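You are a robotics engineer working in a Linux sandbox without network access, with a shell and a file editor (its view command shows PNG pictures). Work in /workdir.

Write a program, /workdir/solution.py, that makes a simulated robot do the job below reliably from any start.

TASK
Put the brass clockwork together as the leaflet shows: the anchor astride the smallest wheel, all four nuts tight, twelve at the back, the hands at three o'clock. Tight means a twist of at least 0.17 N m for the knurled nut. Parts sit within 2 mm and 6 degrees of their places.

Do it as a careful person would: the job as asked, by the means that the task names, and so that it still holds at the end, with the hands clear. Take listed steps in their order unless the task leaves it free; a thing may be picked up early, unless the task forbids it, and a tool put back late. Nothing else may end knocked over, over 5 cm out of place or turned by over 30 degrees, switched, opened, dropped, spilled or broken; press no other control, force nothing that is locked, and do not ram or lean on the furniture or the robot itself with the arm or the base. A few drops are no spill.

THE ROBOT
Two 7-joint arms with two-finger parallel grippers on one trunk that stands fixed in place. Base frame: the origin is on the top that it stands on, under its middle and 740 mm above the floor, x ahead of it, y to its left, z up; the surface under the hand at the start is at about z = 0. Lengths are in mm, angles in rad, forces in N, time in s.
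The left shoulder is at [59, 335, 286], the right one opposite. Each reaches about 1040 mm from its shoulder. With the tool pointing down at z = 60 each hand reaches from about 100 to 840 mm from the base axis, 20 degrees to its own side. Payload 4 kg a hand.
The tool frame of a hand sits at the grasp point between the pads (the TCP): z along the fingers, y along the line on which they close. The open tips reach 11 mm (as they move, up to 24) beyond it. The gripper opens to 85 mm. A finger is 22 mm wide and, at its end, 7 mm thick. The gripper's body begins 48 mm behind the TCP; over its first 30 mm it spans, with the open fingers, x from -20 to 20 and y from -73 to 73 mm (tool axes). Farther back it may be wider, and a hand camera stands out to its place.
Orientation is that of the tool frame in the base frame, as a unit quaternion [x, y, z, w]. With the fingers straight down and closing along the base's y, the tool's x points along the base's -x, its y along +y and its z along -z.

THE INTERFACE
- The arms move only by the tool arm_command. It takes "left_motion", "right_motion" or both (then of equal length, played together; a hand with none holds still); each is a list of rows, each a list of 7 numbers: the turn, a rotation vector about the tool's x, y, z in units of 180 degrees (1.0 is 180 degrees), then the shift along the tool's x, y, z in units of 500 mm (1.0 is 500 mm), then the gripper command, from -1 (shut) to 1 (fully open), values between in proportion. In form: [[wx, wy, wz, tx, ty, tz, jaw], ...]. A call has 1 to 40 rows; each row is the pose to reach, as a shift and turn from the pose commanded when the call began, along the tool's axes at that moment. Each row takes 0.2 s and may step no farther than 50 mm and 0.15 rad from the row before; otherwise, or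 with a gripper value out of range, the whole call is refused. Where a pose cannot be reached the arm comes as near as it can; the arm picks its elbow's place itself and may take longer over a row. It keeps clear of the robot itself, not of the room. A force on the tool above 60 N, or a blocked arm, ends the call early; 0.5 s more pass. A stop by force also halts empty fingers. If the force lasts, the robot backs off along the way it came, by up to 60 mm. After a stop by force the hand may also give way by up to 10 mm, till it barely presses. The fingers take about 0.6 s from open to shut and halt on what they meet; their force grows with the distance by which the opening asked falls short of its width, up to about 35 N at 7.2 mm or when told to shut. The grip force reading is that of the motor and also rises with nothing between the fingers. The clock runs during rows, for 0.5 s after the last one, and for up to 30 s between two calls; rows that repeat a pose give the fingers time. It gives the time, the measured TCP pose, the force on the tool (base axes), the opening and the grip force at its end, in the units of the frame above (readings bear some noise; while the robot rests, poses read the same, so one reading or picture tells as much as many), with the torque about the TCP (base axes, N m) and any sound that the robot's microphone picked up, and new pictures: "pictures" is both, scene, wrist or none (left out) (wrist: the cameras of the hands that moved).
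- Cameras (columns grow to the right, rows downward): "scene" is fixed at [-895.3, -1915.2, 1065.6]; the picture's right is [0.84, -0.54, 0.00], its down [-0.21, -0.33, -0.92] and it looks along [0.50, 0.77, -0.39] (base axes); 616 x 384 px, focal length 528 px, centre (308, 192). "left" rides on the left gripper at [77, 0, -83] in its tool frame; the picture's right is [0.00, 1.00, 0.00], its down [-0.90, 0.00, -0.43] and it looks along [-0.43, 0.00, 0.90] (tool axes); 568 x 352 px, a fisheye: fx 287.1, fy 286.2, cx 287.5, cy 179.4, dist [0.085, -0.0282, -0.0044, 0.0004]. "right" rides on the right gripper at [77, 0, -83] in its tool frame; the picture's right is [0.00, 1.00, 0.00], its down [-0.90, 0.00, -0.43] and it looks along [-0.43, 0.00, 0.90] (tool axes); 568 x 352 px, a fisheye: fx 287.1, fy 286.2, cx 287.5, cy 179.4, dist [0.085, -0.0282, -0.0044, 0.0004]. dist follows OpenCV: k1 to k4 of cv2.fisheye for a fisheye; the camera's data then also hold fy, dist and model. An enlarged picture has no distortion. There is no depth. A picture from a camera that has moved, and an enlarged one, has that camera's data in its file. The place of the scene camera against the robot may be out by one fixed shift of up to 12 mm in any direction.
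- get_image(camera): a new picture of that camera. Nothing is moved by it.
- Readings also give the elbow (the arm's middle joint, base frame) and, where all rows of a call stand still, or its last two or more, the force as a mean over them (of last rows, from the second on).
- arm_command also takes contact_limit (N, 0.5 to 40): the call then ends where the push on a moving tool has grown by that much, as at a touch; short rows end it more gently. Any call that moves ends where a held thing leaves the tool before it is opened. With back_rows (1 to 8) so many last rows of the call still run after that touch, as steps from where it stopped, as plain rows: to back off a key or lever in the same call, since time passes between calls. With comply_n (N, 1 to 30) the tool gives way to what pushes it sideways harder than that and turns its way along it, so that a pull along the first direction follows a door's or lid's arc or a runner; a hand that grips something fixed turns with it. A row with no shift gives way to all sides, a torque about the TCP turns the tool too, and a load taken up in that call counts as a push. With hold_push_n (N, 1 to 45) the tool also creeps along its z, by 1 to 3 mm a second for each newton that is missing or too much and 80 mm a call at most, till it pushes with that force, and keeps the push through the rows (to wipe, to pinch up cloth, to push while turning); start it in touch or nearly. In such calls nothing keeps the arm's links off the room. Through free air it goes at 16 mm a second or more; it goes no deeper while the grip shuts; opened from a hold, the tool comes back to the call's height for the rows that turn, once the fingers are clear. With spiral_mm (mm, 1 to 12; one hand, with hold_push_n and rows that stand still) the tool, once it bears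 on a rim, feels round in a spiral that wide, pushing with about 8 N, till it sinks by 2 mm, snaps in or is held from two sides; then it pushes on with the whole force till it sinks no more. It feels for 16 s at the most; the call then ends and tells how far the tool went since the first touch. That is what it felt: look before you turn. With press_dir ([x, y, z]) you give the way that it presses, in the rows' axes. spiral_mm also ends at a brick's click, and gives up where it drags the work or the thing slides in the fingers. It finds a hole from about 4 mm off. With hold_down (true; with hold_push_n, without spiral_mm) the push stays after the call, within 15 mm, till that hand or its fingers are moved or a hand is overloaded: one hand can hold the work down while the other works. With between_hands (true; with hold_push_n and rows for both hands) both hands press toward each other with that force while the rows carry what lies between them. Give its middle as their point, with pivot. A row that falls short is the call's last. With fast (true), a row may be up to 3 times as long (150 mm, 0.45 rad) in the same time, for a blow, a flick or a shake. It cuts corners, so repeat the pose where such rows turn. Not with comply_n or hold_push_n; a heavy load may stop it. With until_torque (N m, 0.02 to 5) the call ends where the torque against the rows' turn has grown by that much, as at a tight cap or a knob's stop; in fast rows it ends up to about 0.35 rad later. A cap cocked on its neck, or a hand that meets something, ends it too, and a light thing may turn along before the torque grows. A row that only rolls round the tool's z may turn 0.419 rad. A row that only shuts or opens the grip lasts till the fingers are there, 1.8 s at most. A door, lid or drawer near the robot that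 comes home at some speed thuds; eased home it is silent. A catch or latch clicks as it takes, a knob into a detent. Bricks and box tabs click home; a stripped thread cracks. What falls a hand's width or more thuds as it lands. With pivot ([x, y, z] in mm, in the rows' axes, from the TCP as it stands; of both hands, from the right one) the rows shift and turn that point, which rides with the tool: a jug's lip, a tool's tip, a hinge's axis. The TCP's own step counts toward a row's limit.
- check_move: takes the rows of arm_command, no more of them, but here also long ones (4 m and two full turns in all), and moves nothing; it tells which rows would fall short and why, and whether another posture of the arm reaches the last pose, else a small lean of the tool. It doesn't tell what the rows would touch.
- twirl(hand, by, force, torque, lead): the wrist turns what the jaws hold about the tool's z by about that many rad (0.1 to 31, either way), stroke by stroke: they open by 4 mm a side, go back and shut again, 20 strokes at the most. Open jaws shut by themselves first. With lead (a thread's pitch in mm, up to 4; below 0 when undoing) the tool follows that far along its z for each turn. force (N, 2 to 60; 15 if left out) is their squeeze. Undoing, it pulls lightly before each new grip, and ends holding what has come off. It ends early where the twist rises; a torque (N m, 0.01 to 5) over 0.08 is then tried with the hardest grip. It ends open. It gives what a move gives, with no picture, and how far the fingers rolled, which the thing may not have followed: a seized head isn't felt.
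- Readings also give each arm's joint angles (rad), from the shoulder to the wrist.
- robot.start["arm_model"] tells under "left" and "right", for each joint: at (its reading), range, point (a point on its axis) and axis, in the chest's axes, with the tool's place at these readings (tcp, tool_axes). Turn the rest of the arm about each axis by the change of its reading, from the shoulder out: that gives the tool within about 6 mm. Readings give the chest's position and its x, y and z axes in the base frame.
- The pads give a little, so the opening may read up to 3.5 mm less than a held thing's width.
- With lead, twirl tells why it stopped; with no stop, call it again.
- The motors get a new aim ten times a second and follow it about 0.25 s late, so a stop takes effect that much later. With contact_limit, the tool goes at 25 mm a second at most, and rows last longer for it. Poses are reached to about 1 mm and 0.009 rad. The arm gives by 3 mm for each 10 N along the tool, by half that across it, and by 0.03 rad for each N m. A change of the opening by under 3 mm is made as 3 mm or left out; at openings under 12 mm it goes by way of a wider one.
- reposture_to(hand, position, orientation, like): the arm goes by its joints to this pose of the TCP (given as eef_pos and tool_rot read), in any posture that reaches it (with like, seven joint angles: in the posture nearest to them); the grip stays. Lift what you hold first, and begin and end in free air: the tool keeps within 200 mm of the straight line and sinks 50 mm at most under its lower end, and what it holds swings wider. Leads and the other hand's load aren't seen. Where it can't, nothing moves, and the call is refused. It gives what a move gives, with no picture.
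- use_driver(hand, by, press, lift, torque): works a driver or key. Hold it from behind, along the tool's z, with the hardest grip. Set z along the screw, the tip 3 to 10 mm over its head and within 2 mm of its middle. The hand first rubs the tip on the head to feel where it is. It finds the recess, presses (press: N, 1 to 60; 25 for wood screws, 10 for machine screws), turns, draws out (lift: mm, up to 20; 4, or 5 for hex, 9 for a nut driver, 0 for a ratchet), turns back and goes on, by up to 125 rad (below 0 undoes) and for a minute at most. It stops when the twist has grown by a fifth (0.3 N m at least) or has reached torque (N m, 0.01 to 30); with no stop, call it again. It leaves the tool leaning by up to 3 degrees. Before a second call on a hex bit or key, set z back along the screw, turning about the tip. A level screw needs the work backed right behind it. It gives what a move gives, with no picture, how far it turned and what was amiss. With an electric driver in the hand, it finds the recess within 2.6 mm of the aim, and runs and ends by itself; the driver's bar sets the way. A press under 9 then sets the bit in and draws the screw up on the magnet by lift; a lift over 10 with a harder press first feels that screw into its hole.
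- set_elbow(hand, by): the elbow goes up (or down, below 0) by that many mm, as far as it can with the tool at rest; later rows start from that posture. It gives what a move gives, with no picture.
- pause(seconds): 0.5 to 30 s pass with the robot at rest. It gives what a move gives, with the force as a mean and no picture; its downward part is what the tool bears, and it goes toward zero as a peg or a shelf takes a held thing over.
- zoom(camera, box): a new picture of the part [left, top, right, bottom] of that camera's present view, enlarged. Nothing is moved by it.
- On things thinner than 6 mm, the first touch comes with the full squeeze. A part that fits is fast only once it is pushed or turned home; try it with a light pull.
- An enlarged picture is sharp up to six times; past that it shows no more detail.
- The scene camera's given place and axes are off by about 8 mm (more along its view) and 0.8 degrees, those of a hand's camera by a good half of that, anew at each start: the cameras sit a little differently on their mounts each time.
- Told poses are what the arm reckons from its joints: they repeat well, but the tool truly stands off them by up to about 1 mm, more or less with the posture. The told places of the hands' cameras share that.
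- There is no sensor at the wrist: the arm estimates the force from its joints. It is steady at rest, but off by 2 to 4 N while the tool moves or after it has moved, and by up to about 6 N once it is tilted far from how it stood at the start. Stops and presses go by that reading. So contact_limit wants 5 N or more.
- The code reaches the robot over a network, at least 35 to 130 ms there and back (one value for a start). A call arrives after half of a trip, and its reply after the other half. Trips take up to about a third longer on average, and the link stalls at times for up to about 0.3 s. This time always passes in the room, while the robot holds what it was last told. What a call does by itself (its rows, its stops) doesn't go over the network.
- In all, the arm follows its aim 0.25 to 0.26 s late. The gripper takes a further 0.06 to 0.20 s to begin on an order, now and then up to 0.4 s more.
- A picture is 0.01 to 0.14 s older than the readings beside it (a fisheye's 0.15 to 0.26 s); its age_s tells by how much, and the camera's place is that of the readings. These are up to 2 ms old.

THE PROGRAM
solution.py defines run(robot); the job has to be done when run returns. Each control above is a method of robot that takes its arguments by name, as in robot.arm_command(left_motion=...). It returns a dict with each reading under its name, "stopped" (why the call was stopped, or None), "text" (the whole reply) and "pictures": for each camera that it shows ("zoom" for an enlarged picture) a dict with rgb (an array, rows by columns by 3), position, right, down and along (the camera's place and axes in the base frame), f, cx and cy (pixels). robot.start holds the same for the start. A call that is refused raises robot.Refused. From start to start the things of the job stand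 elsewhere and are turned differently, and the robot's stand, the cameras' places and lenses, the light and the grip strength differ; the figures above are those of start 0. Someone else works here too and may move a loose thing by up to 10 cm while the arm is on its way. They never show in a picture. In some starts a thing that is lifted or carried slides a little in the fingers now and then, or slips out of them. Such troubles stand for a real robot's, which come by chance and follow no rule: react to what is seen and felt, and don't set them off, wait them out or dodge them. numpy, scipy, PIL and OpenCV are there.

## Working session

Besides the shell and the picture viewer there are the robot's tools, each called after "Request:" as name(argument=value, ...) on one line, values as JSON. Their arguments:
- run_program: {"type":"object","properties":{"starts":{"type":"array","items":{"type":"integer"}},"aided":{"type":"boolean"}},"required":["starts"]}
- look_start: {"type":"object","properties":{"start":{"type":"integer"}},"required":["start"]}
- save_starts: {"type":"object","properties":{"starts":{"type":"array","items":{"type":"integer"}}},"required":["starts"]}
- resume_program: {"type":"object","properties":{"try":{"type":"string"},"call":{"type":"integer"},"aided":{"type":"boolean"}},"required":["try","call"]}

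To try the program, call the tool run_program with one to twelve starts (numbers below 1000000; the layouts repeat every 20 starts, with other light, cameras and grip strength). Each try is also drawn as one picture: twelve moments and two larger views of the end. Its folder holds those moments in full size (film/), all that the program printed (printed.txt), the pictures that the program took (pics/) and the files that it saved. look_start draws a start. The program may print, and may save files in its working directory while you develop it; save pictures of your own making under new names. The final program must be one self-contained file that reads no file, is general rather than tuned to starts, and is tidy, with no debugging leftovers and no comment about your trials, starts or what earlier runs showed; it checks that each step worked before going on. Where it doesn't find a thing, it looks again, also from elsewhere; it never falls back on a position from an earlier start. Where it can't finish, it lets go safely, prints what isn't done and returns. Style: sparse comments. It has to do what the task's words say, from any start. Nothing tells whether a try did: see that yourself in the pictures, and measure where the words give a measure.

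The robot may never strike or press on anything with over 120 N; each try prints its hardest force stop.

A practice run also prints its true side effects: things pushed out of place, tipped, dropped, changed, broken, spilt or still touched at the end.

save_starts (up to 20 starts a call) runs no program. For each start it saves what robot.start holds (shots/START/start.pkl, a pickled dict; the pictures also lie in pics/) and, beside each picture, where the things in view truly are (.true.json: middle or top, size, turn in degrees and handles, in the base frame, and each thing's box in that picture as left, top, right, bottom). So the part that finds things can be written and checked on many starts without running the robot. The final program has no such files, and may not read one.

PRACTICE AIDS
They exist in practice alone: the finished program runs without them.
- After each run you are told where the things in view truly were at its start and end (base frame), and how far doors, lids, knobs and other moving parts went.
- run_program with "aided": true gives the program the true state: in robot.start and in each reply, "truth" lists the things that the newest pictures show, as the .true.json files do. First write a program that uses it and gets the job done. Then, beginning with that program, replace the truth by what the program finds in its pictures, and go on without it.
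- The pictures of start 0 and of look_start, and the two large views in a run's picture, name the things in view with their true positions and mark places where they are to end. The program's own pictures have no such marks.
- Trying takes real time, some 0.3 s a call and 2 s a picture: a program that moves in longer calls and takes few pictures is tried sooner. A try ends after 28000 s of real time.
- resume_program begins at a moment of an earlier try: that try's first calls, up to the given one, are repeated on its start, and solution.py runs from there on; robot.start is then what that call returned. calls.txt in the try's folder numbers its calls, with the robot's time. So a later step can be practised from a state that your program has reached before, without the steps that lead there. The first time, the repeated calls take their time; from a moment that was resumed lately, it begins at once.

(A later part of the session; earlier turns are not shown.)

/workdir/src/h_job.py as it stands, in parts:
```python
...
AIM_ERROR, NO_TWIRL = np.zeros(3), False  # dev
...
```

Request:
run_program(starts=[40,41,42,46,47,48,49,51,52,54,55,56])

```text
start 40: the program ran to its end; ended at 487 s after 230 calls; force stops 0; side effects: cw centre is still touched; picture: runs/020_start40/film.png
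truly, at the start (base frame, mm): movement block middle [331.0, -4.0, 46.0], turned -91.0 degrees; great wheel middle [406.0, 210.0, 33.0], turned 145.0 degrees; centre wheel middle [385.0, 341.0, 33.0], turned -122.0 degrees; third wheel middle [248.0, 155.0, 20.0], turned -113.0 degrees; escape wheel middle [285.0, 252.0, 33.0], turned 20.0 degrees; anchor middle [52.0, 236.0, 25.0], turned -143.0 degrees; pillar middle [149.0, -53.0, 26.0], turned -173.0 degrees; pillar middle [120.0, -379.0, 26.0], turned 42.0 degrees; pillar middle [249.0, -262.0, 26.0], turned 98.0 degrees; pillar middle [341.0, -153.0, 26.0], turned 146.0 degrees; front plate middle [475.0, -246.0, 27.0], turned -80.0 degrees; clock face middle [507.0, 36.0, 7.0], turned -91.0 degrees; hour hand middle [536.0, 141.0, 5.0], turned 94.0 degrees; minute hand middle [520.0, 263.0, 5.0], turned -69.0 degrees; knurled nut middle [93.0, -26.0, 6.0], turned -23.0 degrees; knurled nut middle [90.0, -119.0, 6.0], turned 59.0 degrees
truly, at the end (base frame, mm): movement block middle [330.0, -5.0, 46.0], turned -91.0 degrees; great wheel middle [296.0, 24.0, 53.0], turned 134.0 degrees; centre wheel middle [330.0, -5.0, 124.0], turned 14.0 degrees; third wheel middle [248.0, 155.0, 20.0], turned -113.0 degrees; escape wheel middle [285.0, 252.0, 33.0], turned 20.0 degrees; anchor middle [52.0, 236.0, 25.0], turned -143.0 degrees; pillar middle [149.0, -53.0, 26.0], turned -173.0 degrees; pillar middle [120.0, -379.0, 26.0], turned 42.0 degrees; pillar middle [249.0, -262.0, 26.0], turned 98.0 degrees; pillar middle [341.0, -153.0, 26.0], turned 146.0 degrees; front plate middle [475.0, -246.0, 27.0], turned -80.0 degrees; clock face middle [507.0, 36.0, 7.0], turned -91.0 degrees; hour hand middle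 [536.0, 141.0, 5.0], turned 94.0 degrees; minute hand middle [520.0, 263.0, 5.0], turned -69.0 degrees; knurled nut middle [93.0, -26.0, 6.0], turned -23.0 degrees; knurled nut middle [90.0, -119.0, 6.0], turned 59.0 degrees
 line 1646, in persist
    raise Setback('too many setbacks')
<run_path>.Setback: too many setbacks

start 41: the program ran to its end; ended at 973 s after 559 calls; force stops 0; side effects: none; picture: runs/020_start41/film.png
truly, at the start (base frame, mm): movement block middle [279.0, -25.0, 46.0], turned -92.0 degrees; great wheel middle [290.0, 154.0, 33.0], turned -86.0 degrees; centre wheel middle [311.0, 379.0, 25.0], turned -10.0 degrees; third wheel middle [196.0, 136.0, 33.0], turned -86.0 degrees; escape wheel middle [265.0, 253.0, 33.0], turned 111.0 degrees; anchor middle [197.0, 284.0, 33.0], turned 4.0 degrees; pillar middle [138.0, -422.0, 26.0], turned 5.0 degrees; pillar middle [228.0, -181.0, 26.0], turned -154.0 degrees; pillar middle [119.0, 17.0, 26.0], turned -97.0 degrees; pillar middle [464.0, -179.0, 26.0], turned 79.0 degrees; front plate middle [274.0, -372.0, 24.0], turned 85.0 degrees; clock face middle [455.0, -40.0, 7.0], turned -90.0 degrees; hour hand middle [434.0, 152.0, 5.0], turned -50.0 degrees; minute hand middle [416.0, 274.0, 5.0], turned 9.0 degrees; knurled nut middle [265.0, -234.0, 6.0], turned -177.0 degrees; knurled nut middle [58.0, -129.0, 6.0], turned 109.0 degrees
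truly, at the end (base frame, mm): movement block middle [279.0, -25.0, 46.0], turned -92.0 degrees; great wheel middle [246.0, 4.0, 53.0], turned -121.0 degrees; centre wheel middle [278.0, -25.0, 53.0], turned -47.0 degrees; third wheel middle [297.0, -58.0, 53.0], turned -32.0 degrees; escape wheel middle [322.0, -35.0, 53.0], turned 104.0 degrees; anchor middle [329.0, -7.0, 53.0], turned -101.0 degrees; pillar middle [211.0, -89.0, 54.0], turned 22.0 degrees; pillar middle [343.0, -92.0, 54.0], turned -137.0 degrees; pillar middle [346.0, 39.0, 54.0], turned -83.0 degrees; pillar middle [215.0, 43.0, 54.0], turned -168.0 degrees; front plate middle [280.0, -26.0, 98.0], turned 88.0 degrees; clock face middle [280.0, -25.0, 89.0], turned -92.0 degrees; hour hand middle [280.0, -40.0, 100.0], turned 178.0 degrees; minute hand middle [303.0, -27.0, 110.0], turned -91.0 degrees; knurled nut middle [343.0, -93.0, 94.0], turned -129.0 degrees; knurled nut middle [347.0, 39.0, 94.0], turned 157.0 degrees
ALL DONE

start 42: the program ran to its end; ended at 197 s after 99 calls; force stops 0; side effects: none; picture: runs/020_start42/film.png
truly, at the start (base frame, mm): movement block middle [324.0, -85.0, 46.0], turned 87.0 degrees; great wheel middle [418.0, 91.0, 30.0], turned 60.0 degrees; centre wheel middle [389.0, 280.0, 23.0], turned 19.0 degrees; third wheel middle [260.0, 88.0, 33.0], turned -90.0 degrees; escape wheel middle [117.0, 38.0, 25.0], turned -129.0 degrees; anchor middle [320.0, 256.0, 33.0], turned 28.0 degrees; pillar middle [66.0, -98.0, 26.0], turned -17.0 degrees; pillar middle [170.0, -476.0, 26.0], turned 71.0 degrees; pillar middle [243.0, -429.0, 26.0], turned 14.0 degrees; pillar middle [104.0, -158.0, 26.0], turned 12.0 degrees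; front plate middle [384.0, -456.0, 24.0], turned -83.0 degrees; clock face middle [511.0, -123.0, 7.0], turned -1.0 degrees; hour hand middle [510.0, 7.0, 5.0], turned -177.0 degrees; minute hand middle [501.0, 105.0, 5.0], turned -178.0 degrees; knurled nut middle [221.0, -252.0, 6.0], turned -68.0 degrees; knurled nut middle [299.0, -293.0, 6.0], turned 77.0 degrees
truly, at the end (base frame, mm): movement block middle [324.0, -85.0, 46.0], turned 87.0 degrees; great wheel middle [357.0, -114.0, 53.0], turned 12.0 degrees; centre wheel middle [389.0, 280.0, 23.0], turned 19.0 degrees; third wheel middle [260.0, 88.0, 33.0], turned -90.0 degrees; escape wheel middle [117.0, 38.0, 25.0], turned -129.0 degrees; anchor middle [320.0, 256.0, 33.0], turned 28.0 degrees; pillar middle [66.0, -98.0, 26.0], turned -17.0 degrees; pillar middle [170.0, -476.0, 26.0], turned 71.0 degrees; pillar middle [243.0, -429.0, 26.0], turned 14.0 degrees; pillar middle [104.0, -158.0, 26.0], turned 12.0 degrees; front plate middle [384.0, -456.0, 24.0], turned -83.0 degrees; clock face middle [511.0, -123.0, 7.0], turned -1.0 degrees; hour hand middle [510.0, 7.0, 5.0], turned -177.0 degrees; minute hand middle [501.0, 105.0, 5.0], turned -178.0 degrees; knurled nut middle [221.0, -252.0, 6.0], turned -68.0 degrees; knurled nut middle [299.0, -293.0, 6.0], turned 77.0 degrees
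 line 1646, in persist
    raise Setback('too many setbacks')
<run_path>.Setback: too many setbacks

start 46: the program ran to its end; ended at 462 s after 242 calls; force stops 0; side effects: none; picture: runs/020_start46/film.png
truly, at the start (base frame, mm): movement block middle [538.0, 178.0, 46.0], turned -3.0 degrees; great wheel middle [721.0, -42.0, 33.0], turned 137.0 degrees; centre wheel middle [865.0, -39.0, 33.0], turned 109.0 degrees; third wheel middle [718.0, 66.0, 33.0], turned -11.0 degrees; escape wheel middle [717.0, 228.0, 25.0], turned 57.0 degrees; anchor middle [798.0, 197.0, 25.0], turned 170.0 degrees; pillar middle [163.0, -5.0, 26.0], turned 12.0 degrees; pillar middle [217.0, 22.0, 26.0], turned 76.0 degrees; pillar middle [248.0, -186.0, 26.0], turned -161.0 degrees; pillar middle [542.0, 24.0, 26.0], turned -96.0 degrees; front plate middle [340.0, -51.0, 27.0], turned -177.0 degrees; clock face middle [563.0, -144.0, 7.0], turned 177.0 degrees; hour hand middle [693.0, -152.0, 5.0], turned -144.0 degrees; minute hand middle [863.0, -125.0, 5.0], turned -114.0 degrees; knurled nut middle [479.0, 12.0, 6.0], turned 177.0 degrees; knurled nut middle [383.0, 125.0, 6.0], turned 177.0 degrees
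truly, at the end (base frame, mm): movement block middle [538.0, 178.0, 46.0], turned -3.0 degrees; great wheel middle [509.0, 145.0, 53.0], turned -92.0 degrees; centre wheel middle [538.0, 178.0, 53.0], turned 163.0 degrees; third wheel middle [573.0, 197.0, 53.0], turned -17.0 degrees; escape wheel middle [717.0, 228.0, 25.0], turned 57.0 degrees; anchor middle [798.0, 197.0, 25.0], turned 170.0 degrees; pillar middle [163.0, -5.0, 26.0], turned 12.0 degrees; pillar middle [217.0, 22.0, 26.0], turned 76.0 degrees; pillar middle [248.0, -186.0, 26.0], turned -161.0 degrees; pillar middle [542.0, 24.0, 26.0], turned -96.0 degrees; front plate middle [340.0, -51.0, 27.0], turned -177.0 degrees; clock face middle [563.0, -144.0, 7.0], turned 177.0 degrees; hour hand middle [693.0, -152.0, 5.0], turned -144.0 degrees; minute hand middle [863.0, -125.0, 5.0], turned -114.0 degrees; knurled nut middle [479.0, 12.0, 6.0], turned 177.0 degrees; knurled nut middle [383.0, 125.0, 6.0], turned 177.0 degrees
 line 1646, in persist
    raise Setback('too many setbacks')
<run_path>.Setback: too many setbacks

start 47: the program ran to its end; ended at 268 s after 140 calls; force stops 0; side effects: none; picture: runs/020_start47/film.png
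truly, at the start (base frame, mm): movement block middle [165.0, 87.0, 46.0], turned -178.0 degrees; great wheel middle [289.0, 307.0, 33.0], turned -60.0 degrees; centre wheel middle [312.0, 518.0, 25.0], turned 116.0 degrees; third wheel middle [149.0, 249.0, 33.0], turned 142.0 degrees; escape wheel middle [193.0, 353.0, 33.0], turned -104.0 degrees; anchor middle [187.0, 481.0, 11.0], turned 28.0 degrees; pillar middle [181.0, -113.0, 26.0], turned 126.0 degrees; pillar middle [196.0, -50.0, 26.0], turned 168.0 degrees; pillar middle [239.0, -352.0, 26.0], turned -136.0 degrees; pillar middle [465.0, 59.0, 26.0], turned 165.0 degrees; front plate middle [372.0, -224.0, 25.0], turned -64.0 degrees; clock face middle [368.0, 114.0, 7.0], turned -80.0 degrees; hour hand middle [480.0, 234.0, 5.0], turned -87.0 degrees; minute hand middle [447.0, 338.0, 5.0], turned -47.0 degrees; knurled nut middle [307.0, 13.0, 6.0], turned -83.0 degrees; knurled nut middle [238.0, -55.0, 6.0], turned -105.0 degrees
truly, at the end (base frame, mm): movement block middle [165.0, 87.0, 46.0], turned -178.0 degrees; great wheel middle [192.0, 123.0, 53.0], turned -44.0 degrees; centre wheel middle [165.0, 87.0, 53.0], turned 2.0 degrees; third wheel middle [133.0, 66.0, 53.0], turned -178.0 degrees; escape wheel middle [157.0, 43.0, 53.0], turned 2.0 degrees; anchor middle [187.0, 481.0, 11.0], turned 28.0 degrees; pillar middle [181.0, -113.0, 26.0], turned 126.0 degrees; pillar middle [196.0, -50.0, 26.0], turned 168.0 degrees; pillar middle [239.0, -352.0, 26.0], turned -136.0 degrees; pillar middle [465.0, 59.0, 26.0], turned 165.0 degrees; front plate middle [372.0, -224.0, 25.0], turned -64.0 degrees; clock face middle [368.0, 114.0, 7.0], turned -80.0 degrees; hour hand middle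 [480.0, 234.0, 5.0], turned -87.0 degrees; minute hand middle [447.0, 338.0, 5.0], turned -47.0 degrees; knurled nut middle [307.0, 13.0, 6.0], turned -83.0 degrees; knurled nut middle [238.0, -55.0, 6.0], turned -105.0 degrees
 line 1646, in persist
    raise Setback('too many setbacks')
<run_path>.Setback: too many setbacks

start 48: the program ran to its end; ended at 3370 s after 1626 calls; force stops 0; side effects: none; picture: runs/020_start48/film.png
truly, at the start (base frame, mm): movement block middle [264.0, 16.0, 46.0], turned 94.0 degrees; great wheel middle [442.0, 213.0, 25.0], turned 178.0 degrees; centre wheel middle [431.0, 364.0, 25.0], turned 113.0 degrees; third wheel middle [210.0, 182.0, 20.0], turned 149.0 degrees; escape wheel middle [260.0, 265.0, 33.0], turned -90.0 degrees; anchor middle [162.0, 348.0, 25.0], turned -17.0 degrees; pillar middle [461.0, -71.0, 26.0], turned 151.0 degrees; pillar middle [371.0, -123.0, 26.0], turned 63.0 degrees; pillar middle [51.0, -246.0, 26.0], turned 91.0 degrees; pillar middle [422.0, -119.0, 26.0], turned -77.0 degrees; front plate middle [383.0, -259.0, 26.0], turned -10.0 degrees; clock face middle [461.0, 19.0, 7.0], turned -91.0 degrees; hour hand middle [472.0, 131.0, 5.0], turned 3.0 degrees; minute hand middle [513.0, 228.0, 5.0], turned 58.0 degrees; knurled nut middle [200.0, -174.0, 6.0], turned 101.0 degrees; knurled nut middle [255.0, -158.0, 6.0], turned -95.0 degrees
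truly, at the end (base frame, mm): movement block middle [261.0, 18.0, 46.0], turned 95.0 degrees; great wheel middle [298.0, -7.0, 53.0], turned 154.0 degrees; centre wheel middle [261.0, 18.0, 53.0], turned 95.0 degrees; third wheel middle [238.0, 49.0, 53.0], turned 140.0 degrees; escape wheel middle [217.0, 23.0, 53.0], turned -115.0 degrees; anchor middle [214.0, -5.0, 53.0], turned 85.0 degrees; pillar middle [332.0, -41.0, 54.0], turned 162.0 degrees; pillar middle [189.0, 77.0, 54.0], turned 57.0 degrees; pillar middle [320.0, 90.0, 54.0], turned 119.0 degrees; pillar middle [201.0, -54.0, 54.0], turned -46.0 degrees; front plate middle [260.0, 17.0, 98.0], turned 95.0 degrees; clock face middle [259.0, 18.0, 89.0], turned 95.0 degrees; hour hand middle [258.0, 31.0, 100.0], turned 5.0 degrees; minute hand middle [513.0, 228.0, 5.0], turned 58.0 degrees; knurled nut middle [332.0, -42.0, 94.0], turned 118.0 degrees; knurled nut middle [201.0, -54.0, 94.0], turned -77.0 degrees
 line 1646, in persist
    raise Setback('too many setbacks')
<run_path>.Setback: too many setbacks

start 49: the program ran to its end; ended at 641 s after 347 calls; force stops 0; side effects: none; picture: runs/020_start49/film.png
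truly, at the start (base frame, mm): movement block middle [561.0, 17.0, 46.0], turned -179.0 degrees; great wheel middle [733.0, -52.0, 33.0], turned 52.0 degrees; centre wheel middle [908.0, -47.0, 33.0], turned 10.0 degrees; third wheel middle [682.0, 213.0, 25.0], turned 54.0 degrees; escape wheel middle [842.0, 147.0, 25.0], turned 135.0 degrees; anchor middle [905.0, 24.0, 33.0], turned 63.0 degrees; pillar middle [292.0, 243.0, 26.0], turned -112.0 degrees; pillar middle [194.0, 53.0, 26.0], turned -95.0 degrees; pillar middle [530.0, 150.0, 26.0], turned 49.0 degrees; pillar middle [245.0, 230.0, 26.0], turned -1.0 degrees; front plate middle [203.0, -108.0, 26.0], turned -16.0 degrees; clock face middle [547.0, -159.0, 7.0], turned 179.0 degrees; hour hand middle [669.0, -123.0, 5.0], turned -151.0 degrees; minute hand middle [780.0, -171.0, 5.0], turned -55.0 degrees; knurled nut middle [362.0, 117.0, 6.0], turned 49.0 degrees; knurled nut middle [406.0, 216.0, 6.0], turned -87.0 degrees
truly, at the end (base frame, mm): movement block middle [561.0, 17.0, 46.0], turned -179.0 degrees; great wheel middle [588.0, 52.0, 53.0], turned 76.0 degrees; centre wheel middle [561.0, 17.0, 53.0], turned 46.0 degrees; third wheel middle [528.0, -3.0, 55.0], turned 61.0 degrees; escape wheel middle [552.0, -27.0, 53.0], turned 91.0 degrees; anchor middle [580.0, -31.0, 53.0], turned 171.0 degrees; pillar middle [628.0, -48.0, 54.0], turned -156.0 degrees; pillar middle [204.0, 90.0, 9.0], turned 162.0 degrees; pillar middle [566.0, 141.0, 9.0], turned 77.0 degrees; pillar middle [496.0, -51.0, 54.0], turned -35.0 degrees; front plate middle [203.0, -108.0, 26.0], turned -16.0 degrees; clock face middle [547.0, -159.0, 7.0], turned 179.0 degrees; hour hand middle [669.0,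 -123.0, 5.0], turned -151.0 degrees; minute hand middle [780.0, -171.0, 5.0], turned -55.0 degrees; knurled nut middle [362.0, 117.0, 6.0], turned 49.0 degrees; knurled nut middle [406.0, 216.0, 6.0], turned -87.0 degrees
 line 1646, in persist
    raise Setback('too many setbacks')
<run_path>.Setback: too many setbacks

start 51: the program ran to its end; ended at 786 s after 406 calls; force stops 0; side effects: none; picture: runs/020_start51/film.png
truly, at the start (base frame, mm): movement block middle [261.0, -4.0, 46.0], turned 175.0 degrees; great wheel middle [367.0, 180.0, 33.0], turned 55.0 degrees; centre wheel middle [361.0, 416.0, 25.0], turned 166.0 degrees; third wheel middle [271.0, 162.0, 33.0], turned -97.0 degrees; escape wheel middle [222.0, 245.0, 33.0], turned -83.0 degrees; anchor middle [136.0, 408.0, 25.0], turned -59.0 degrees; pillar middle [455.0, -117.0, 26.0], turned -92.0 degrees; pillar middle [156.0, -293.0, 26.0], turned 7.0 degrees; pillar middle [56.0, -115.0, 26.0], turned -149.0 degrees; pillar middle [212.0, -332.0, 26.0], turned -147.0 degrees; front plate middle [426.0, -282.0, 27.0], turned 111.0 degrees; clock face middle [471.0, -18.0, 7.0], turned -82.0 degrees; hour hand middle [500.0, 151.0, 5.0], turned -93.0 degrees; minute hand middle [533.0, 205.0, 5.0], turned 96.0 degrees; knurled nut middle [257.0, -142.0, 6.0], turned 140.0 degrees; knurled nut middle [194.0, -148.0, 6.0], turned -95.0 degrees
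truly, at the end (base frame, mm): movement block middle [261.0, -4.0, 46.0], turned 175.0 degrees; great wheel middle [292.0, 28.0, 53.0], turned 40.0 degrees; centre wheel middle [262.0, -5.0, 53.0], turned 130.0 degrees; third wheel middle [227.0, -21.0, 53.0], turned -80.0 degrees; escape wheel middle [248.0, -46.0, 53.0], turned -65.0 degrees; anchor middle [277.0, -54.0, 53.0], turned 165.0 degrees; pillar middle [190.0, -65.0, 54.0], turned -55.0 degrees; pillar middle [333.0, 56.0, 54.0], turned 82.0 degrees; pillar middle [322.0, -76.0, 54.0], turned -134.0 degrees; pillar middle [201.0, 68.0, 54.0], turned -156.0 degrees; front plate middle [426.0, -282.0, 27.0], turned 111.0 degrees; clock face middle [471.0, -18.0, 7.0], turned -82.0 degrees; hour hand middle [500.0, 151.0, 5.0], turned -93.0 degrees; minute hand middle [533.0, 205.0, 5.0], turned 96.0 degrees; knurled nut middle [257.0, -142.0, 6.0], turned 140.0 degrees; knurled nut middle [194.0, -148.0, 6.0], turned -95.0 degrees
 line 1646, in persist
    raise Setback('too many setbacks')
<run_path>.Setback: too many setbacks

start 52: the program ran to its end; ended at 807 s after 434 calls; force stops 0; side effects: none; picture: runs/020_start52/film.png
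truly, at the start (base frame, mm): movement block middle [540.0, 179.0, 46.0], turned 117.0 degrees; great wheel middle [681.0, -71.0, 29.0], turned 76.0 degrees; centre wheel middle [881.0, -18.0, 33.0], turned -30.0 degrees; third wheel middle [728.0, 47.0, 33.0], turned 73.0 degrees; escape wheel middle [771.0, 247.0, 25.0], turned 153.0 degrees; anchor middle [921.0, 154.0, 25.0], turned -169.0 degrees; pillar middle [177.0, -20.0, 26.0], turned 77.0 degrees; pillar middle [268.0, 244.0, 26.0], turned -154.0 degrees; pillar middle [352.0, 234.0, 26.0], turned 105.0 degrees; pillar middle [217.0, 37.0, 26.0], turned 107.0 degrees; front plate middle [376.0, -66.0, 27.0], turned 170.0 degrees; clock face middle [557.0, -130.0, 7.0], turned 178.0 degrees; hour hand middle [657.0, -163.0, 5.0], turned -172.0 degrees; minute hand middle [814.0, -135.0, 5.0], turned -123.0 degrees; knurled nut middle [342.0, 73.0, 6.0], turned 14.0 degrees; knurled nut middle [349.0, 154.0, 6.0], turned -61.0 degrees
truly, at the end (base frame, mm): movement block middle [539.0, 179.0, 46.0], turned 117.0 degrees; great wheel middle [583.0, 170.0, 53.0], turned 130.0 degrees; centre wheel middle [539.0, 179.0, 53.0], turned 58.0 degrees; third wheel middle [507.0, 199.0, 53.0], turned 58.0 degrees; escape wheel middle [496.0, 168.0, 53.0], turned 103.0 degrees; anchor middle [505.0, 140.0, 53.0], turned 107.0 degrees; pillar middle [568.0, 268.0, 54.0], turned 125.0 degrees; pillar middle [511.0, 90.0, 54.0], turned -174.0 degrees; pillar middle [451.0, 207.0, 54.0], turned 125.0 degrees; pillar middle [629.0, 151.0, 54.0], turned 139.0 degrees; front plate middle [376.0, -66.0, 27.0], turned 170.0 degrees; clock face middle [557.0, -130.0, 7.0], turned 178.0 degrees; hour hand middle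 [657.0, -163.0, 5.0], turned -172.0 degrees; minute hand middle [814.0, -135.0, 5.0], turned -123.0 degrees; knurled nut middle [342.0, 73.0, 6.0], turned 14.0 degrees; knurled nut middle [349.0, 154.0, 6.0], turned -61.0 degrees
 line 1646, in persist
    raise Setback('too many setbacks')
<run_path>.Setback: too many setbacks

start 54: the program ran to its end; ended at 242 s after 116 calls; force stops 0; side effects: none; picture: runs/020_start54/film.png
truly, at the start (base frame, mm): movement block middle [290.0, -1.0, 46.0], turned 173.0 degrees; great wheel middle [491.0, 231.0, 25.0], turned -63.0 degrees; centre wheel middle [323.0, 310.0, 33.0], turned -95.0 degrees; third wheel middle [294.0, 163.0, 33.0], turned 172.0 degrees; escape wheel middle [163.0, 311.0, 16.0], turned -64.0 degrees; anchor middle [330.0, 465.0, 25.0], turned 12.0 degrees; pillar middle [434.0, -103.0, 26.0], turned 88.0 degrees; pillar middle [117.0, -280.0, 26.0], turned 97.0 degrees; pillar middle [216.0, -257.0, 26.0], turned -104.0 degrees; pillar middle [136.0, -338.0, 26.0], turned -85.0 degrees; front plate middle [433.0, -268.0, 26.0], turned 96.0 degrees; clock face middle [499.0, 7.0, 7.0], turned -91.0 degrees; hour hand middle [439.0, 140.0, 5.0], turned 112.0 degrees; minute hand middle [466.0, 195.0, 5.0], turned -78.0 degrees; knurled nut middle [275.0, -154.0, 6.0], turned 124.0 degrees; knurled nut middle [301.0, -259.0, 6.0], turned -123.0 degrees
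truly, at the end (base frame, mm): movement block middle [290.0, -2.0, 46.0], turned 173.0 degrees; great wheel middle [322.0, 30.0, 53.0], turned -82.0 degrees; centre wheel middle [290.0, -2.0, 53.0], turned -172.0 degrees; third wheel middle [255.0, -16.0, 53.0], turned 158.0 degrees; escape wheel middle [163.0, 311.0, 16.0], turned -64.0 degrees; anchor middle [330.0, 465.0, 25.0], turned 12.0 degrees; pillar middle [434.0, -103.0, 26.0], turned 88.0 degrees; pillar middle [117.0, -280.0, 26.0], turned 97.0 degrees; pillar middle [216.0, -257.0, 26.0], turned -104.0 degrees; pillar middle [136.0, -338.0, 26.0], turned -85.0 degrees; front plate middle [433.0, -268.0, 26.0], turned 96.0 degrees; clock face middle [499.0, 7.0, 7.0], turned -91.0 degrees; hour hand middle [439.0, 140.0, 5.0], turned 112.0 degrees; minute hand middle [466.0, 195.0, 5.0], turned -78.0 degrees; knurled nut middle [275.0, -154.0, 6.0], turned 124.0 degrees; knurled nut middle [301.0, -259.0, 6.0], turned -123.0 degrees
 line 1646, in persist
    raise Setback('too many setbacks')
<run_path>.Setback: too many setbacks

start 55: the program ran to its end; ended at 299 s after 142 calls; force stops 0; side effects: none; picture: runs/020_start55/film.png
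truly, at the start (base frame, mm): movement block middle [280.0, -76.0, 46.0], turned -90.0 degrees; great wheel middle [313.0, 101.0, 33.0], turned -88.0 degrees; centre wheel middle [255.0, 192.0, 33.0], turned 101.0 degrees; third wheel middle [194.0, 79.0, 33.0], turned 113.0 degrees; escape wheel middle [162.0, 179.0, 16.0], turned 28.0 degrees; anchor middle [175.0, 343.0, 25.0], turned 58.0 degrees; pillar middle [182.0, -313.0, 26.0], turned 180.0 degrees; pillar middle [92.0, -16.0, 26.0], turned -14.0 degrees; pillar middle [424.0, -106.0, 26.0], turned -148.0 degrees; pillar middle [135.0, -211.0, 26.0], turned 90.0 degrees; front plate middle [356.0, -321.0, 27.0], turned -32.0 degrees; clock face middle [461.0, 0.0, 7.0], turned -93.0 degrees; hour hand middle [437.0, 109.0, 5.0], turned -123.0 degrees; minute hand middle [488.0, 144.0, 5.0], turned 179.0 degrees; knurled nut middle [134.0, -105.0, 6.0], turned 77.0 degrees; knurled nut middle [151.0, -351.0, 6.0], turned -90.0 degrees
truly, at the end (base frame, mm): movement block middle [280.0, -76.0, 46.0], turned -90.0 degrees; great wheel middle [246.0, -48.0, 53.0], turned -120.0 degrees; centre wheel middle [281.0, -76.0, 53.0], turned 105.0 degrees; third wheel middle [301.0, -109.0, 53.0], turned 75.0 degrees; escape wheel middle [162.0, 179.0, 16.0], turned 28.0 degrees; anchor middle [175.0, 343.0, 25.0], turned 58.0 degrees; pillar middle [182.0, -313.0, 26.0], turned 180.0 degrees; pillar middle [92.0, -16.0, 26.0], turned -14.0 degrees; pillar middle [424.0, -106.0, 26.0], turned -148.0 degrees; pillar middle [135.0, -211.0, 26.0], turned 90.0 degrees; front plate middle [356.0, -321.0, 27.0], turned -32.0 degrees; clock face middle [461.0, 0.0, 7.0], turned -93.0 degrees; hour hand middle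 [437.0, 109.0, 5.0], turned -123.0 degrees; minute hand middle [488.0, 144.0, 5.0], turned 179.0 degrees; knurled nut middle [134.0, -105.0, 6.0], turned 77.0 degrees; wheel board middle [270.0, 154.0, 15.0], turned -88.0 degrees
 line 1646, in persist
    raise Setback('too many setbacks')
<run_path>.Setback: too many setbacks

start 56: the program ran to its end; ended at 277 s after 146 calls; force stops 0; side effects: none; picture: runs/020_start56/film.png
truly, at the start (base frame, mm): movement block middle [235.0, -300.0, 46.0], turned 172.0 degrees; great wheel middle [345.0, -67.0, 33.0], turned -86.0 degrees; centre wheel middle [326.0, 110.0, 25.0], turned -175.0 degrees; third wheel middle [248.0, -53.0, 33.0], turned -174.0 degrees; escape wheel middle [103.0, -108.0, 25.0], turned 0.0 degrees; anchor middle [209.0, 69.0, 33.0], turned -55.0 degrees; pillar middle [89.0, -504.0, 26.0], turned -148.0 degrees; pillar middle [240.0, -529.0, 26.0], turned -161.0 degrees; pillar middle [324.0, -658.0, 26.0], turned -62.0 degrees; pillar middle [60.0, -614.0, 26.0], turned -11.0 degrees; front plate middle [460.0, -556.0, 26.0], turned 100.0 degrees; clock face middle [463.0, -277.0, 7.0], turned -104.0 degrees; hour hand middle [486.0, -139.0, 5.0], turned -13.0 degrees; minute hand middle [469.0, -81.0, 5.0], turned -85.0 degrees; knurled nut middle [401.0, -423.0, 6.0], turned -56.0 degrees; knurled nut middle [278.0, -458.0, 6.0], turned -102.0 degrees
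truly, at the end (base frame, mm): movement block middle [235.0, -300.0, 46.0], turned 172.0 degrees; great wheel middle [267.0, -269.0, 53.0], turned -84.0 degrees; centre wheel middle [235.0, -299.0, 53.0], turned 171.0 degrees; third wheel middle [199.0, -314.0, 53.0], turned -143.0 degrees; escape wheel middle [220.0, -342.0, 53.0], turned -8.0 degrees; anchor middle [208.0, 69.0, 33.0], turned -55.0 degrees; pillar middle [89.0, -504.0, 26.0], turned -148.0 degrees; pillar middle [240.0, -529.0, 26.0], turned -161.0 degrees; pillar middle [324.0, -658.0, 26.0], turned -62.0 degrees; pillar middle [60.0, -614.0, 26.0], turned -11.0 degrees; front plate middle [460.0, -556.0, 26.0], turned 100.0 degrees; clock face middle [463.0, -277.0, 7.0], turned -104.0 degrees; hour hand middle [486.0, -139.0, 5.0], turned -13.0 degrees; minute hand middle [469.0, -81.0, 5.0], turned -85.0 degrees; knurled nut middle [401.0, -423.0, 6.0], turned -56.0 degrees; knurled nut middle [278.0, -458.0, 6.0], turned -102.0 degrees
 line 1646, in persist
    raise Setback('too many setbacks')
<run_path>.Setback: too many setbacks
```

```bash
cd /workdir; sed -n '2p;10p;30p' /tmp/mon.txt; cat > sb <<'E'
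#!/bin/bash
# sb run: setbacks per start
for d in /workdir/runs/$1*; do echo "## $(basename $d) $(tail -1 $d/log.txt | cut -c1-13)"; awk '/== checkpoint/{c=$5} /Setback: |!!|Error|given up/{$1="";$2=""; print "  ["c"]" substr($0,2,'${W:-70}')}' $d/log.txt | uniq -c | sed 's/^ *1  / /;s/^ */ /' | head -${N:-12}; done
E
chmod +x sb; ./sb 020
```

```text
03:37:25 1973 0.42 0.12 0.04 11/190 3624 0
03:41:25 1551 1.82 2.02 0.91 4/185 3694 0
03:51:25 684 0.47 0.69 0.73 2/144 3934 0
## 020_start40 
 [0] Setback: the great wheel is not where it was
 [1] Setback: the centre wheel left the fingers
 9   [1] Setback: the centre wheel does not go home
 [1] many setbacks
## 020_start41  973.1  1189 
 [2] Setback: the third wheel left the fingers
 [7] Setback: the pillar left the fingers
 [8] Setback: no free way for the left arm
 [14] Setback: the dial left the fingers
## 020_start42 
 3   [1] Setback: no free way for the right arm
 7   [1] Setback: no room to look
 [1] many setbacks
## 020_start46 
 3   [] viewpoint given up: no free way for the left arm
 6   [0] Setback: the block was not where it had been
 10   [3] Setback: no grip on the escape wheel
 [3] many setbacks
## 020_start47 
 10   [4] Setback: no grip on the anchor
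 [4] many setbacks
## 020_start48 
 [0] Setback: the great wheel does not go home
 [0] Setback: the great wheel sits amiss
 2   [1] Setback: the centre wheel does not go home
 [2] Setback: the third wheel does not go home
 [5] Setback: the pillar does not go home
 [10] Setback: the nut is not where it was
 2   [11] Setback: the nut is not where it was
 [15] Setback: the hour hand sits amiss
 [15] Setback: the hour hand is not where it was
 [15] !! right reposture_to was refused: it found no way there; nothing mov
 6   [15] viewpoint given up: no free way for the right arm
 [15] !! right reposture_to was refused: it found no way there; nothing mov
## 020_start49 
 [0] Setback: the great wheel is not where it was
 3   [2] viewpoint given up: no free way for the left arm
 [2] Setback: the third wheel has been moved
 2   [2] Setback: the third wheel is not where it was
 [4] !! left reposture_to was refused: it found no way there; nothing move
 [5] Setback: the pillar left the fingers
 3   [5] Setback: no grip on the pillar
 [5] Setback: the pillar left the fingers
 [5] Setback: no grip on the pillar
 3   [6] Setback: no grip on the pillar
 10   [7] Setback: no grip on the pillar
 [7] many setbacks
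## 020_start51 
 7   [] Setback: the left camera did not see the block well enough
 [2] Setback: the third wheel has been moved
 10   [9] Setback: no grip on the front plate
 [9] many setbacks
## 020_start52 
 3   [] viewpoint given up: no free way for the left arm
 2   [0] Setback: the great wheel does not go home
 [1] Setback: the centre wheel sits amiss
 [2] Setback: the third wheel does not go home
 [4] !! left reposture_to was refused: it found no way there; nothing move
 [5] Setback: the pillar does not go home
 [8] Setback: the pillar does not go home
 10   [9] Setback: no grip on the front plate
 [9] many setbacks
## 020_start54 
 10   [3] Setback: no grip on the escape wheel
 [3] many setbacks
## 020_start55 
 [2] Setback: the third wheel is not where it was
 2   [3] Setback: no free way for the left arm
 [3] Setback: no free way for the right arm
 3   [3] Setback: no free way for the left arm
 [3] Setback: no free way for the right arm
 2   [3] Setback: no free way for the left arm
 [3] Setback: no free way for the right arm
 [3] many setbacks
## 020_start56 
 10   [4] Setback: no grip on the anchor
 [4] many setbacks
```

```bash
cd /workdir
W=150 ./lg 020_start40 'checkpoint 1 ' | head -24; echo; W=150 ./lg 020_start41 'checkpoint 2 ' | head -12; W=150 ./lg 020_start41 'checkpoint 7 ' | head -12;  W=150 ./lg 020_start41 'checkpoint 14 ' | head -10
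```

```text
 148.7   170 == checkpoint 1 after call 74
 153.5   177 centre wheel: share 0.86 tilt 0.080 moved [  0.91  -2.31   0.53 -59.17   4.26  22.42]
 155.8   180 centre wheel: share 0.72 tilt 0.078 moved [ 0.22 -0.29  1.71  2.3  -1.23 -1.05]
 161.7   185 gripped 10.4 37.1 [0.1, 0.0, 1.3] [-0.02 -0.3  -0.14  0.    0.01  0.  ]
 163.0   187 Setback: the centre wheel left the fingers
 170.7   198 centre wheel: share 0.64 tilt 0.066 moved [-1.08 -0.03  0.19 10.78 32.1   1.07]
 173.0   201 centre wheel: share 0.52 tilt 0.000 moved [  1.7   -1.3    1.81 -39.92 -52.39  -3.54]
 178.9   206 gripped 10.4 37.0 [1.3, -0.9, 1.9] [-0.36 -0.22  0.08  0.   -0.01 -0.  ]
 184.1   218 centre wheel in hand: share 0.60 0.60 moved [-0.56  0.32  0.01 -0.04  0.01  0.81]
 184.1   222 block: share 0.81 moved [-0.33  0.05  0.05  0.    0.   -0.18]
 184.1   224 guide: share 0.75 moved [-0.21 -0.07  0.01  0.   -0.   -0.  ]
 195.7   237 lowered True [-0.34 -0.02  8.17 -0.    0.   -0.01] [2.0, -1.3, 2.9]
 212.8   270 felt [-0.54 -0.82  7.97  0.   -0.01 -0.  ] [5.4, 3.3, 6.1] ['the left tool went since the first touch: [-0.3, -0.9, -0.3]']
 214.6   274 Setback: the centre wheel does not go home
 221.6   283 lowered True [ 0.64 -0.44  8.07 -0.   -0.    0.  ] [0.3, -0.9, -0.2]
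 227.9   291 centre wheel: share 0.81 tilt 0.059 moved [  1.87   1.23  -0.64  45.98 -36.16   1.63]
 230.2   294 centre wheel: share 0.48 tilt 0.000 moved [ -1.4   -1.35   1.22 -42.36  40.84   0.73]
 236.1   298 gripped 10.4 37.2 [-0.6, -1.7, 1.2] [ 0.16  0.04  0.25 -0.    0.   -0.  ]
 241.7   309 centre wheel in hand: share 0.58 0.58 moved [ 0.21  0.38  0.3   0.03  0.01 -1.38]
 241.7   314 block: share 0.83 moved [-0.05 -0.11 -0.01  0.   -0.    0.29]
 241.7   315 guide: share 0.64 moved [-0.06  0.02  0.01 -0.   -0.   -0.  ]
 255.2   330 lowered True [-0.27  0.24  8.35 -0.   -0.    0.  ] [0.2, -0.6, 0.2]
 262.1   343 felt [-1.27 -0.36  7.95 -0.01 -0.01 -0.  ] [1.8, 1.0, 0.7] ['the left tool went since the first touch: [-1.3, -0.5, -0.1]', 'stopped in r
 263.9   345 Setback: the centre wheel does not go home

 218.8   262 == checkpoint 2 after call 108
 230.8   273 third wheel: share 0.81 tilt 0.000 moved [-0.49  1.91  1.32 16.3   6.28 -2.46]
 233.5   277 third wheel: share 0.71 tilt 0.000 moved [ 0.31  0.17  1.63 -0.   -0.    0.09]
 239.5   282 gripped 10.2 25.0 [-0.5, -0.8, 0.2] [ 0.16  0.39 -0.07 -0.   -0.   -0.  ]
 240.8   284 Setback: the third wheel left the fingers
 250.3   296 third wheel: share 0.84 tilt 0.000 moved [-0.24  0.5   0.05  4.31  2.83 -3.15]
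 253.2   299 third wheel: share 0.67 tilt 0.000 moved [ 0.17 -0.12  1.91 -0.   -0.   -0.32]
 259.2   304 gripped 10.2 24.3 [-0.9, -0.2, 2.3] [ 0.78 -0.13 -0.12 -0.01 -0.    0.01]
 265.9   315 third wheel in hand: share 0.73 0.80 moved [ 0.05  0.64  0.37 -5.83 -5.12 -4.78]
 265.9   316 block: share 0.92 moved [-0.24  1.75  0.01 -0.   -0.   -1.45]
 265.9   318 guide: share 0.63 moved [ 0.05  0.06 -0.   -0.    0.    0.07]
 273.9   328 lowered True [-0.11 -0.08  1.31  0.    0.   -0.  ] [-1.3, -0.4, 0.7]
 442.8   515 == checkpoint 7 after call 237
 447.3   521 pillar: share 0.82 tilt 0.000 moved [ 0.62  1.17  1.23  0.   -0.04 -0.  ]
 450.1   523 pillar: share 0.75 tilt 0.000 moved [-0.04  0.01  0.33 -0.    0.   17.45]
 456.6   528 gripped 19.5 24.7 [0.3, -2.8, 3.0] [-0.61 -0.25  0.23  0.   -0.   -0.  ]
 457.9   529 Setback: the pillar left the fingers
 466.7   540 pillar: share 0.83 tilt 0.000 moved [1.04 0.61 1.03 0.02 0.1  0.  ]
 470.6   543 pillar: share 0.75 tilt 0.000 moved [-0.03 -0.07  0.67 -0.01  0.   57.61]
 476.9   548 gripped 19.2 25.0 [0.4, -1.5, 2.6] [-0.42 -0.58  0.02 -0.    0.   -0.  ]
 481.4   557 pillar in hand: share 0.51 0.51 moved [-0.37  1.01  0.14  0.    0.01  0.08]
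 481.4   560 block: share 0.84 moved [ 0.78  0.06  0.01  0.    0.   -0.29]
 481.4   561 guide: share 0.66 moved [ 0.05 -0.09  0.    0.   -0.    0.06]
 492.8   578 lowered True [-0.05 -0.1   1.74 -0.    0.    0.01] [0.2, -1.1, 0.4]
 828.7   976 == checkpoint 14 after call 474
 836.8   984 dial: share 0.84 tilt 0.000 moved [ 0.88  2.09  0.49  0.37 -0.18 -9.99]
 848.5   993 dial: share 0.84 tilt 0.000 moved [ 0.16 -0.02  0.43 -0.   -0.   -0.43]
 854.4   997 gripped 27.2 24.9 [-1.3, -0.4, 0.8] [ 0.13 -0.23 -0.35  0.   -0.    0.  ]
 857.5  1001 Setback: the dial left the fingers
 868.9  1013 dial: share 0.82 tilt 0.000 moved [ 0.07  0.34 -0.07  0.71 -0.18 -6.01]
 871.6  1016 dial: share 0.82 tilt 0.000 moved [ 0.06 -0.03  0.24 -0.   -0.    0.36]
 877.8  1021 gripped 26.9 25.5 [-2.8, -0.6, 0.6] [-0.58  0.63 -0.42  0.   -0.   -0.  ]
 883.5  1031 dial in hand: share 0.82 0.82 moved [ 0.04  0.5  -0.19 -0.01 -0.02 -0.85]
 883.5  1033 front plate: share 0.80 moved [ 0.37  1.39  0.07  0.   -0.   -1.56]
```

```bash
cd /workdir && ls && wc -l src/*
```

```text
build.sh
dev.py
devtail.py
geo.py
lg
lib0.py
lib1.py
mk.py
mont.py
pics
pk.py
rect.py
runs
sb
shots
solution.py
src
start0
t1.py
t2.py
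t3.py
t4.py
t5.py
t6.py
t7.py
t8.py
t9.py
tt.py
u1.py
u2.py
v
x_cfg.py
x_elbow.py
x_exp.py
x_main.py
x_survey.py
x_wide.py
   89 src/a_base.py
  151 src/b_shapes.py
  129 src/c_parts.py
  182 src/d_vision.py
  149 src/e_search.py
  252 src/f_arm.py
  228 src/g_bench.py
  475 src/h_job.py
 1655 total
```

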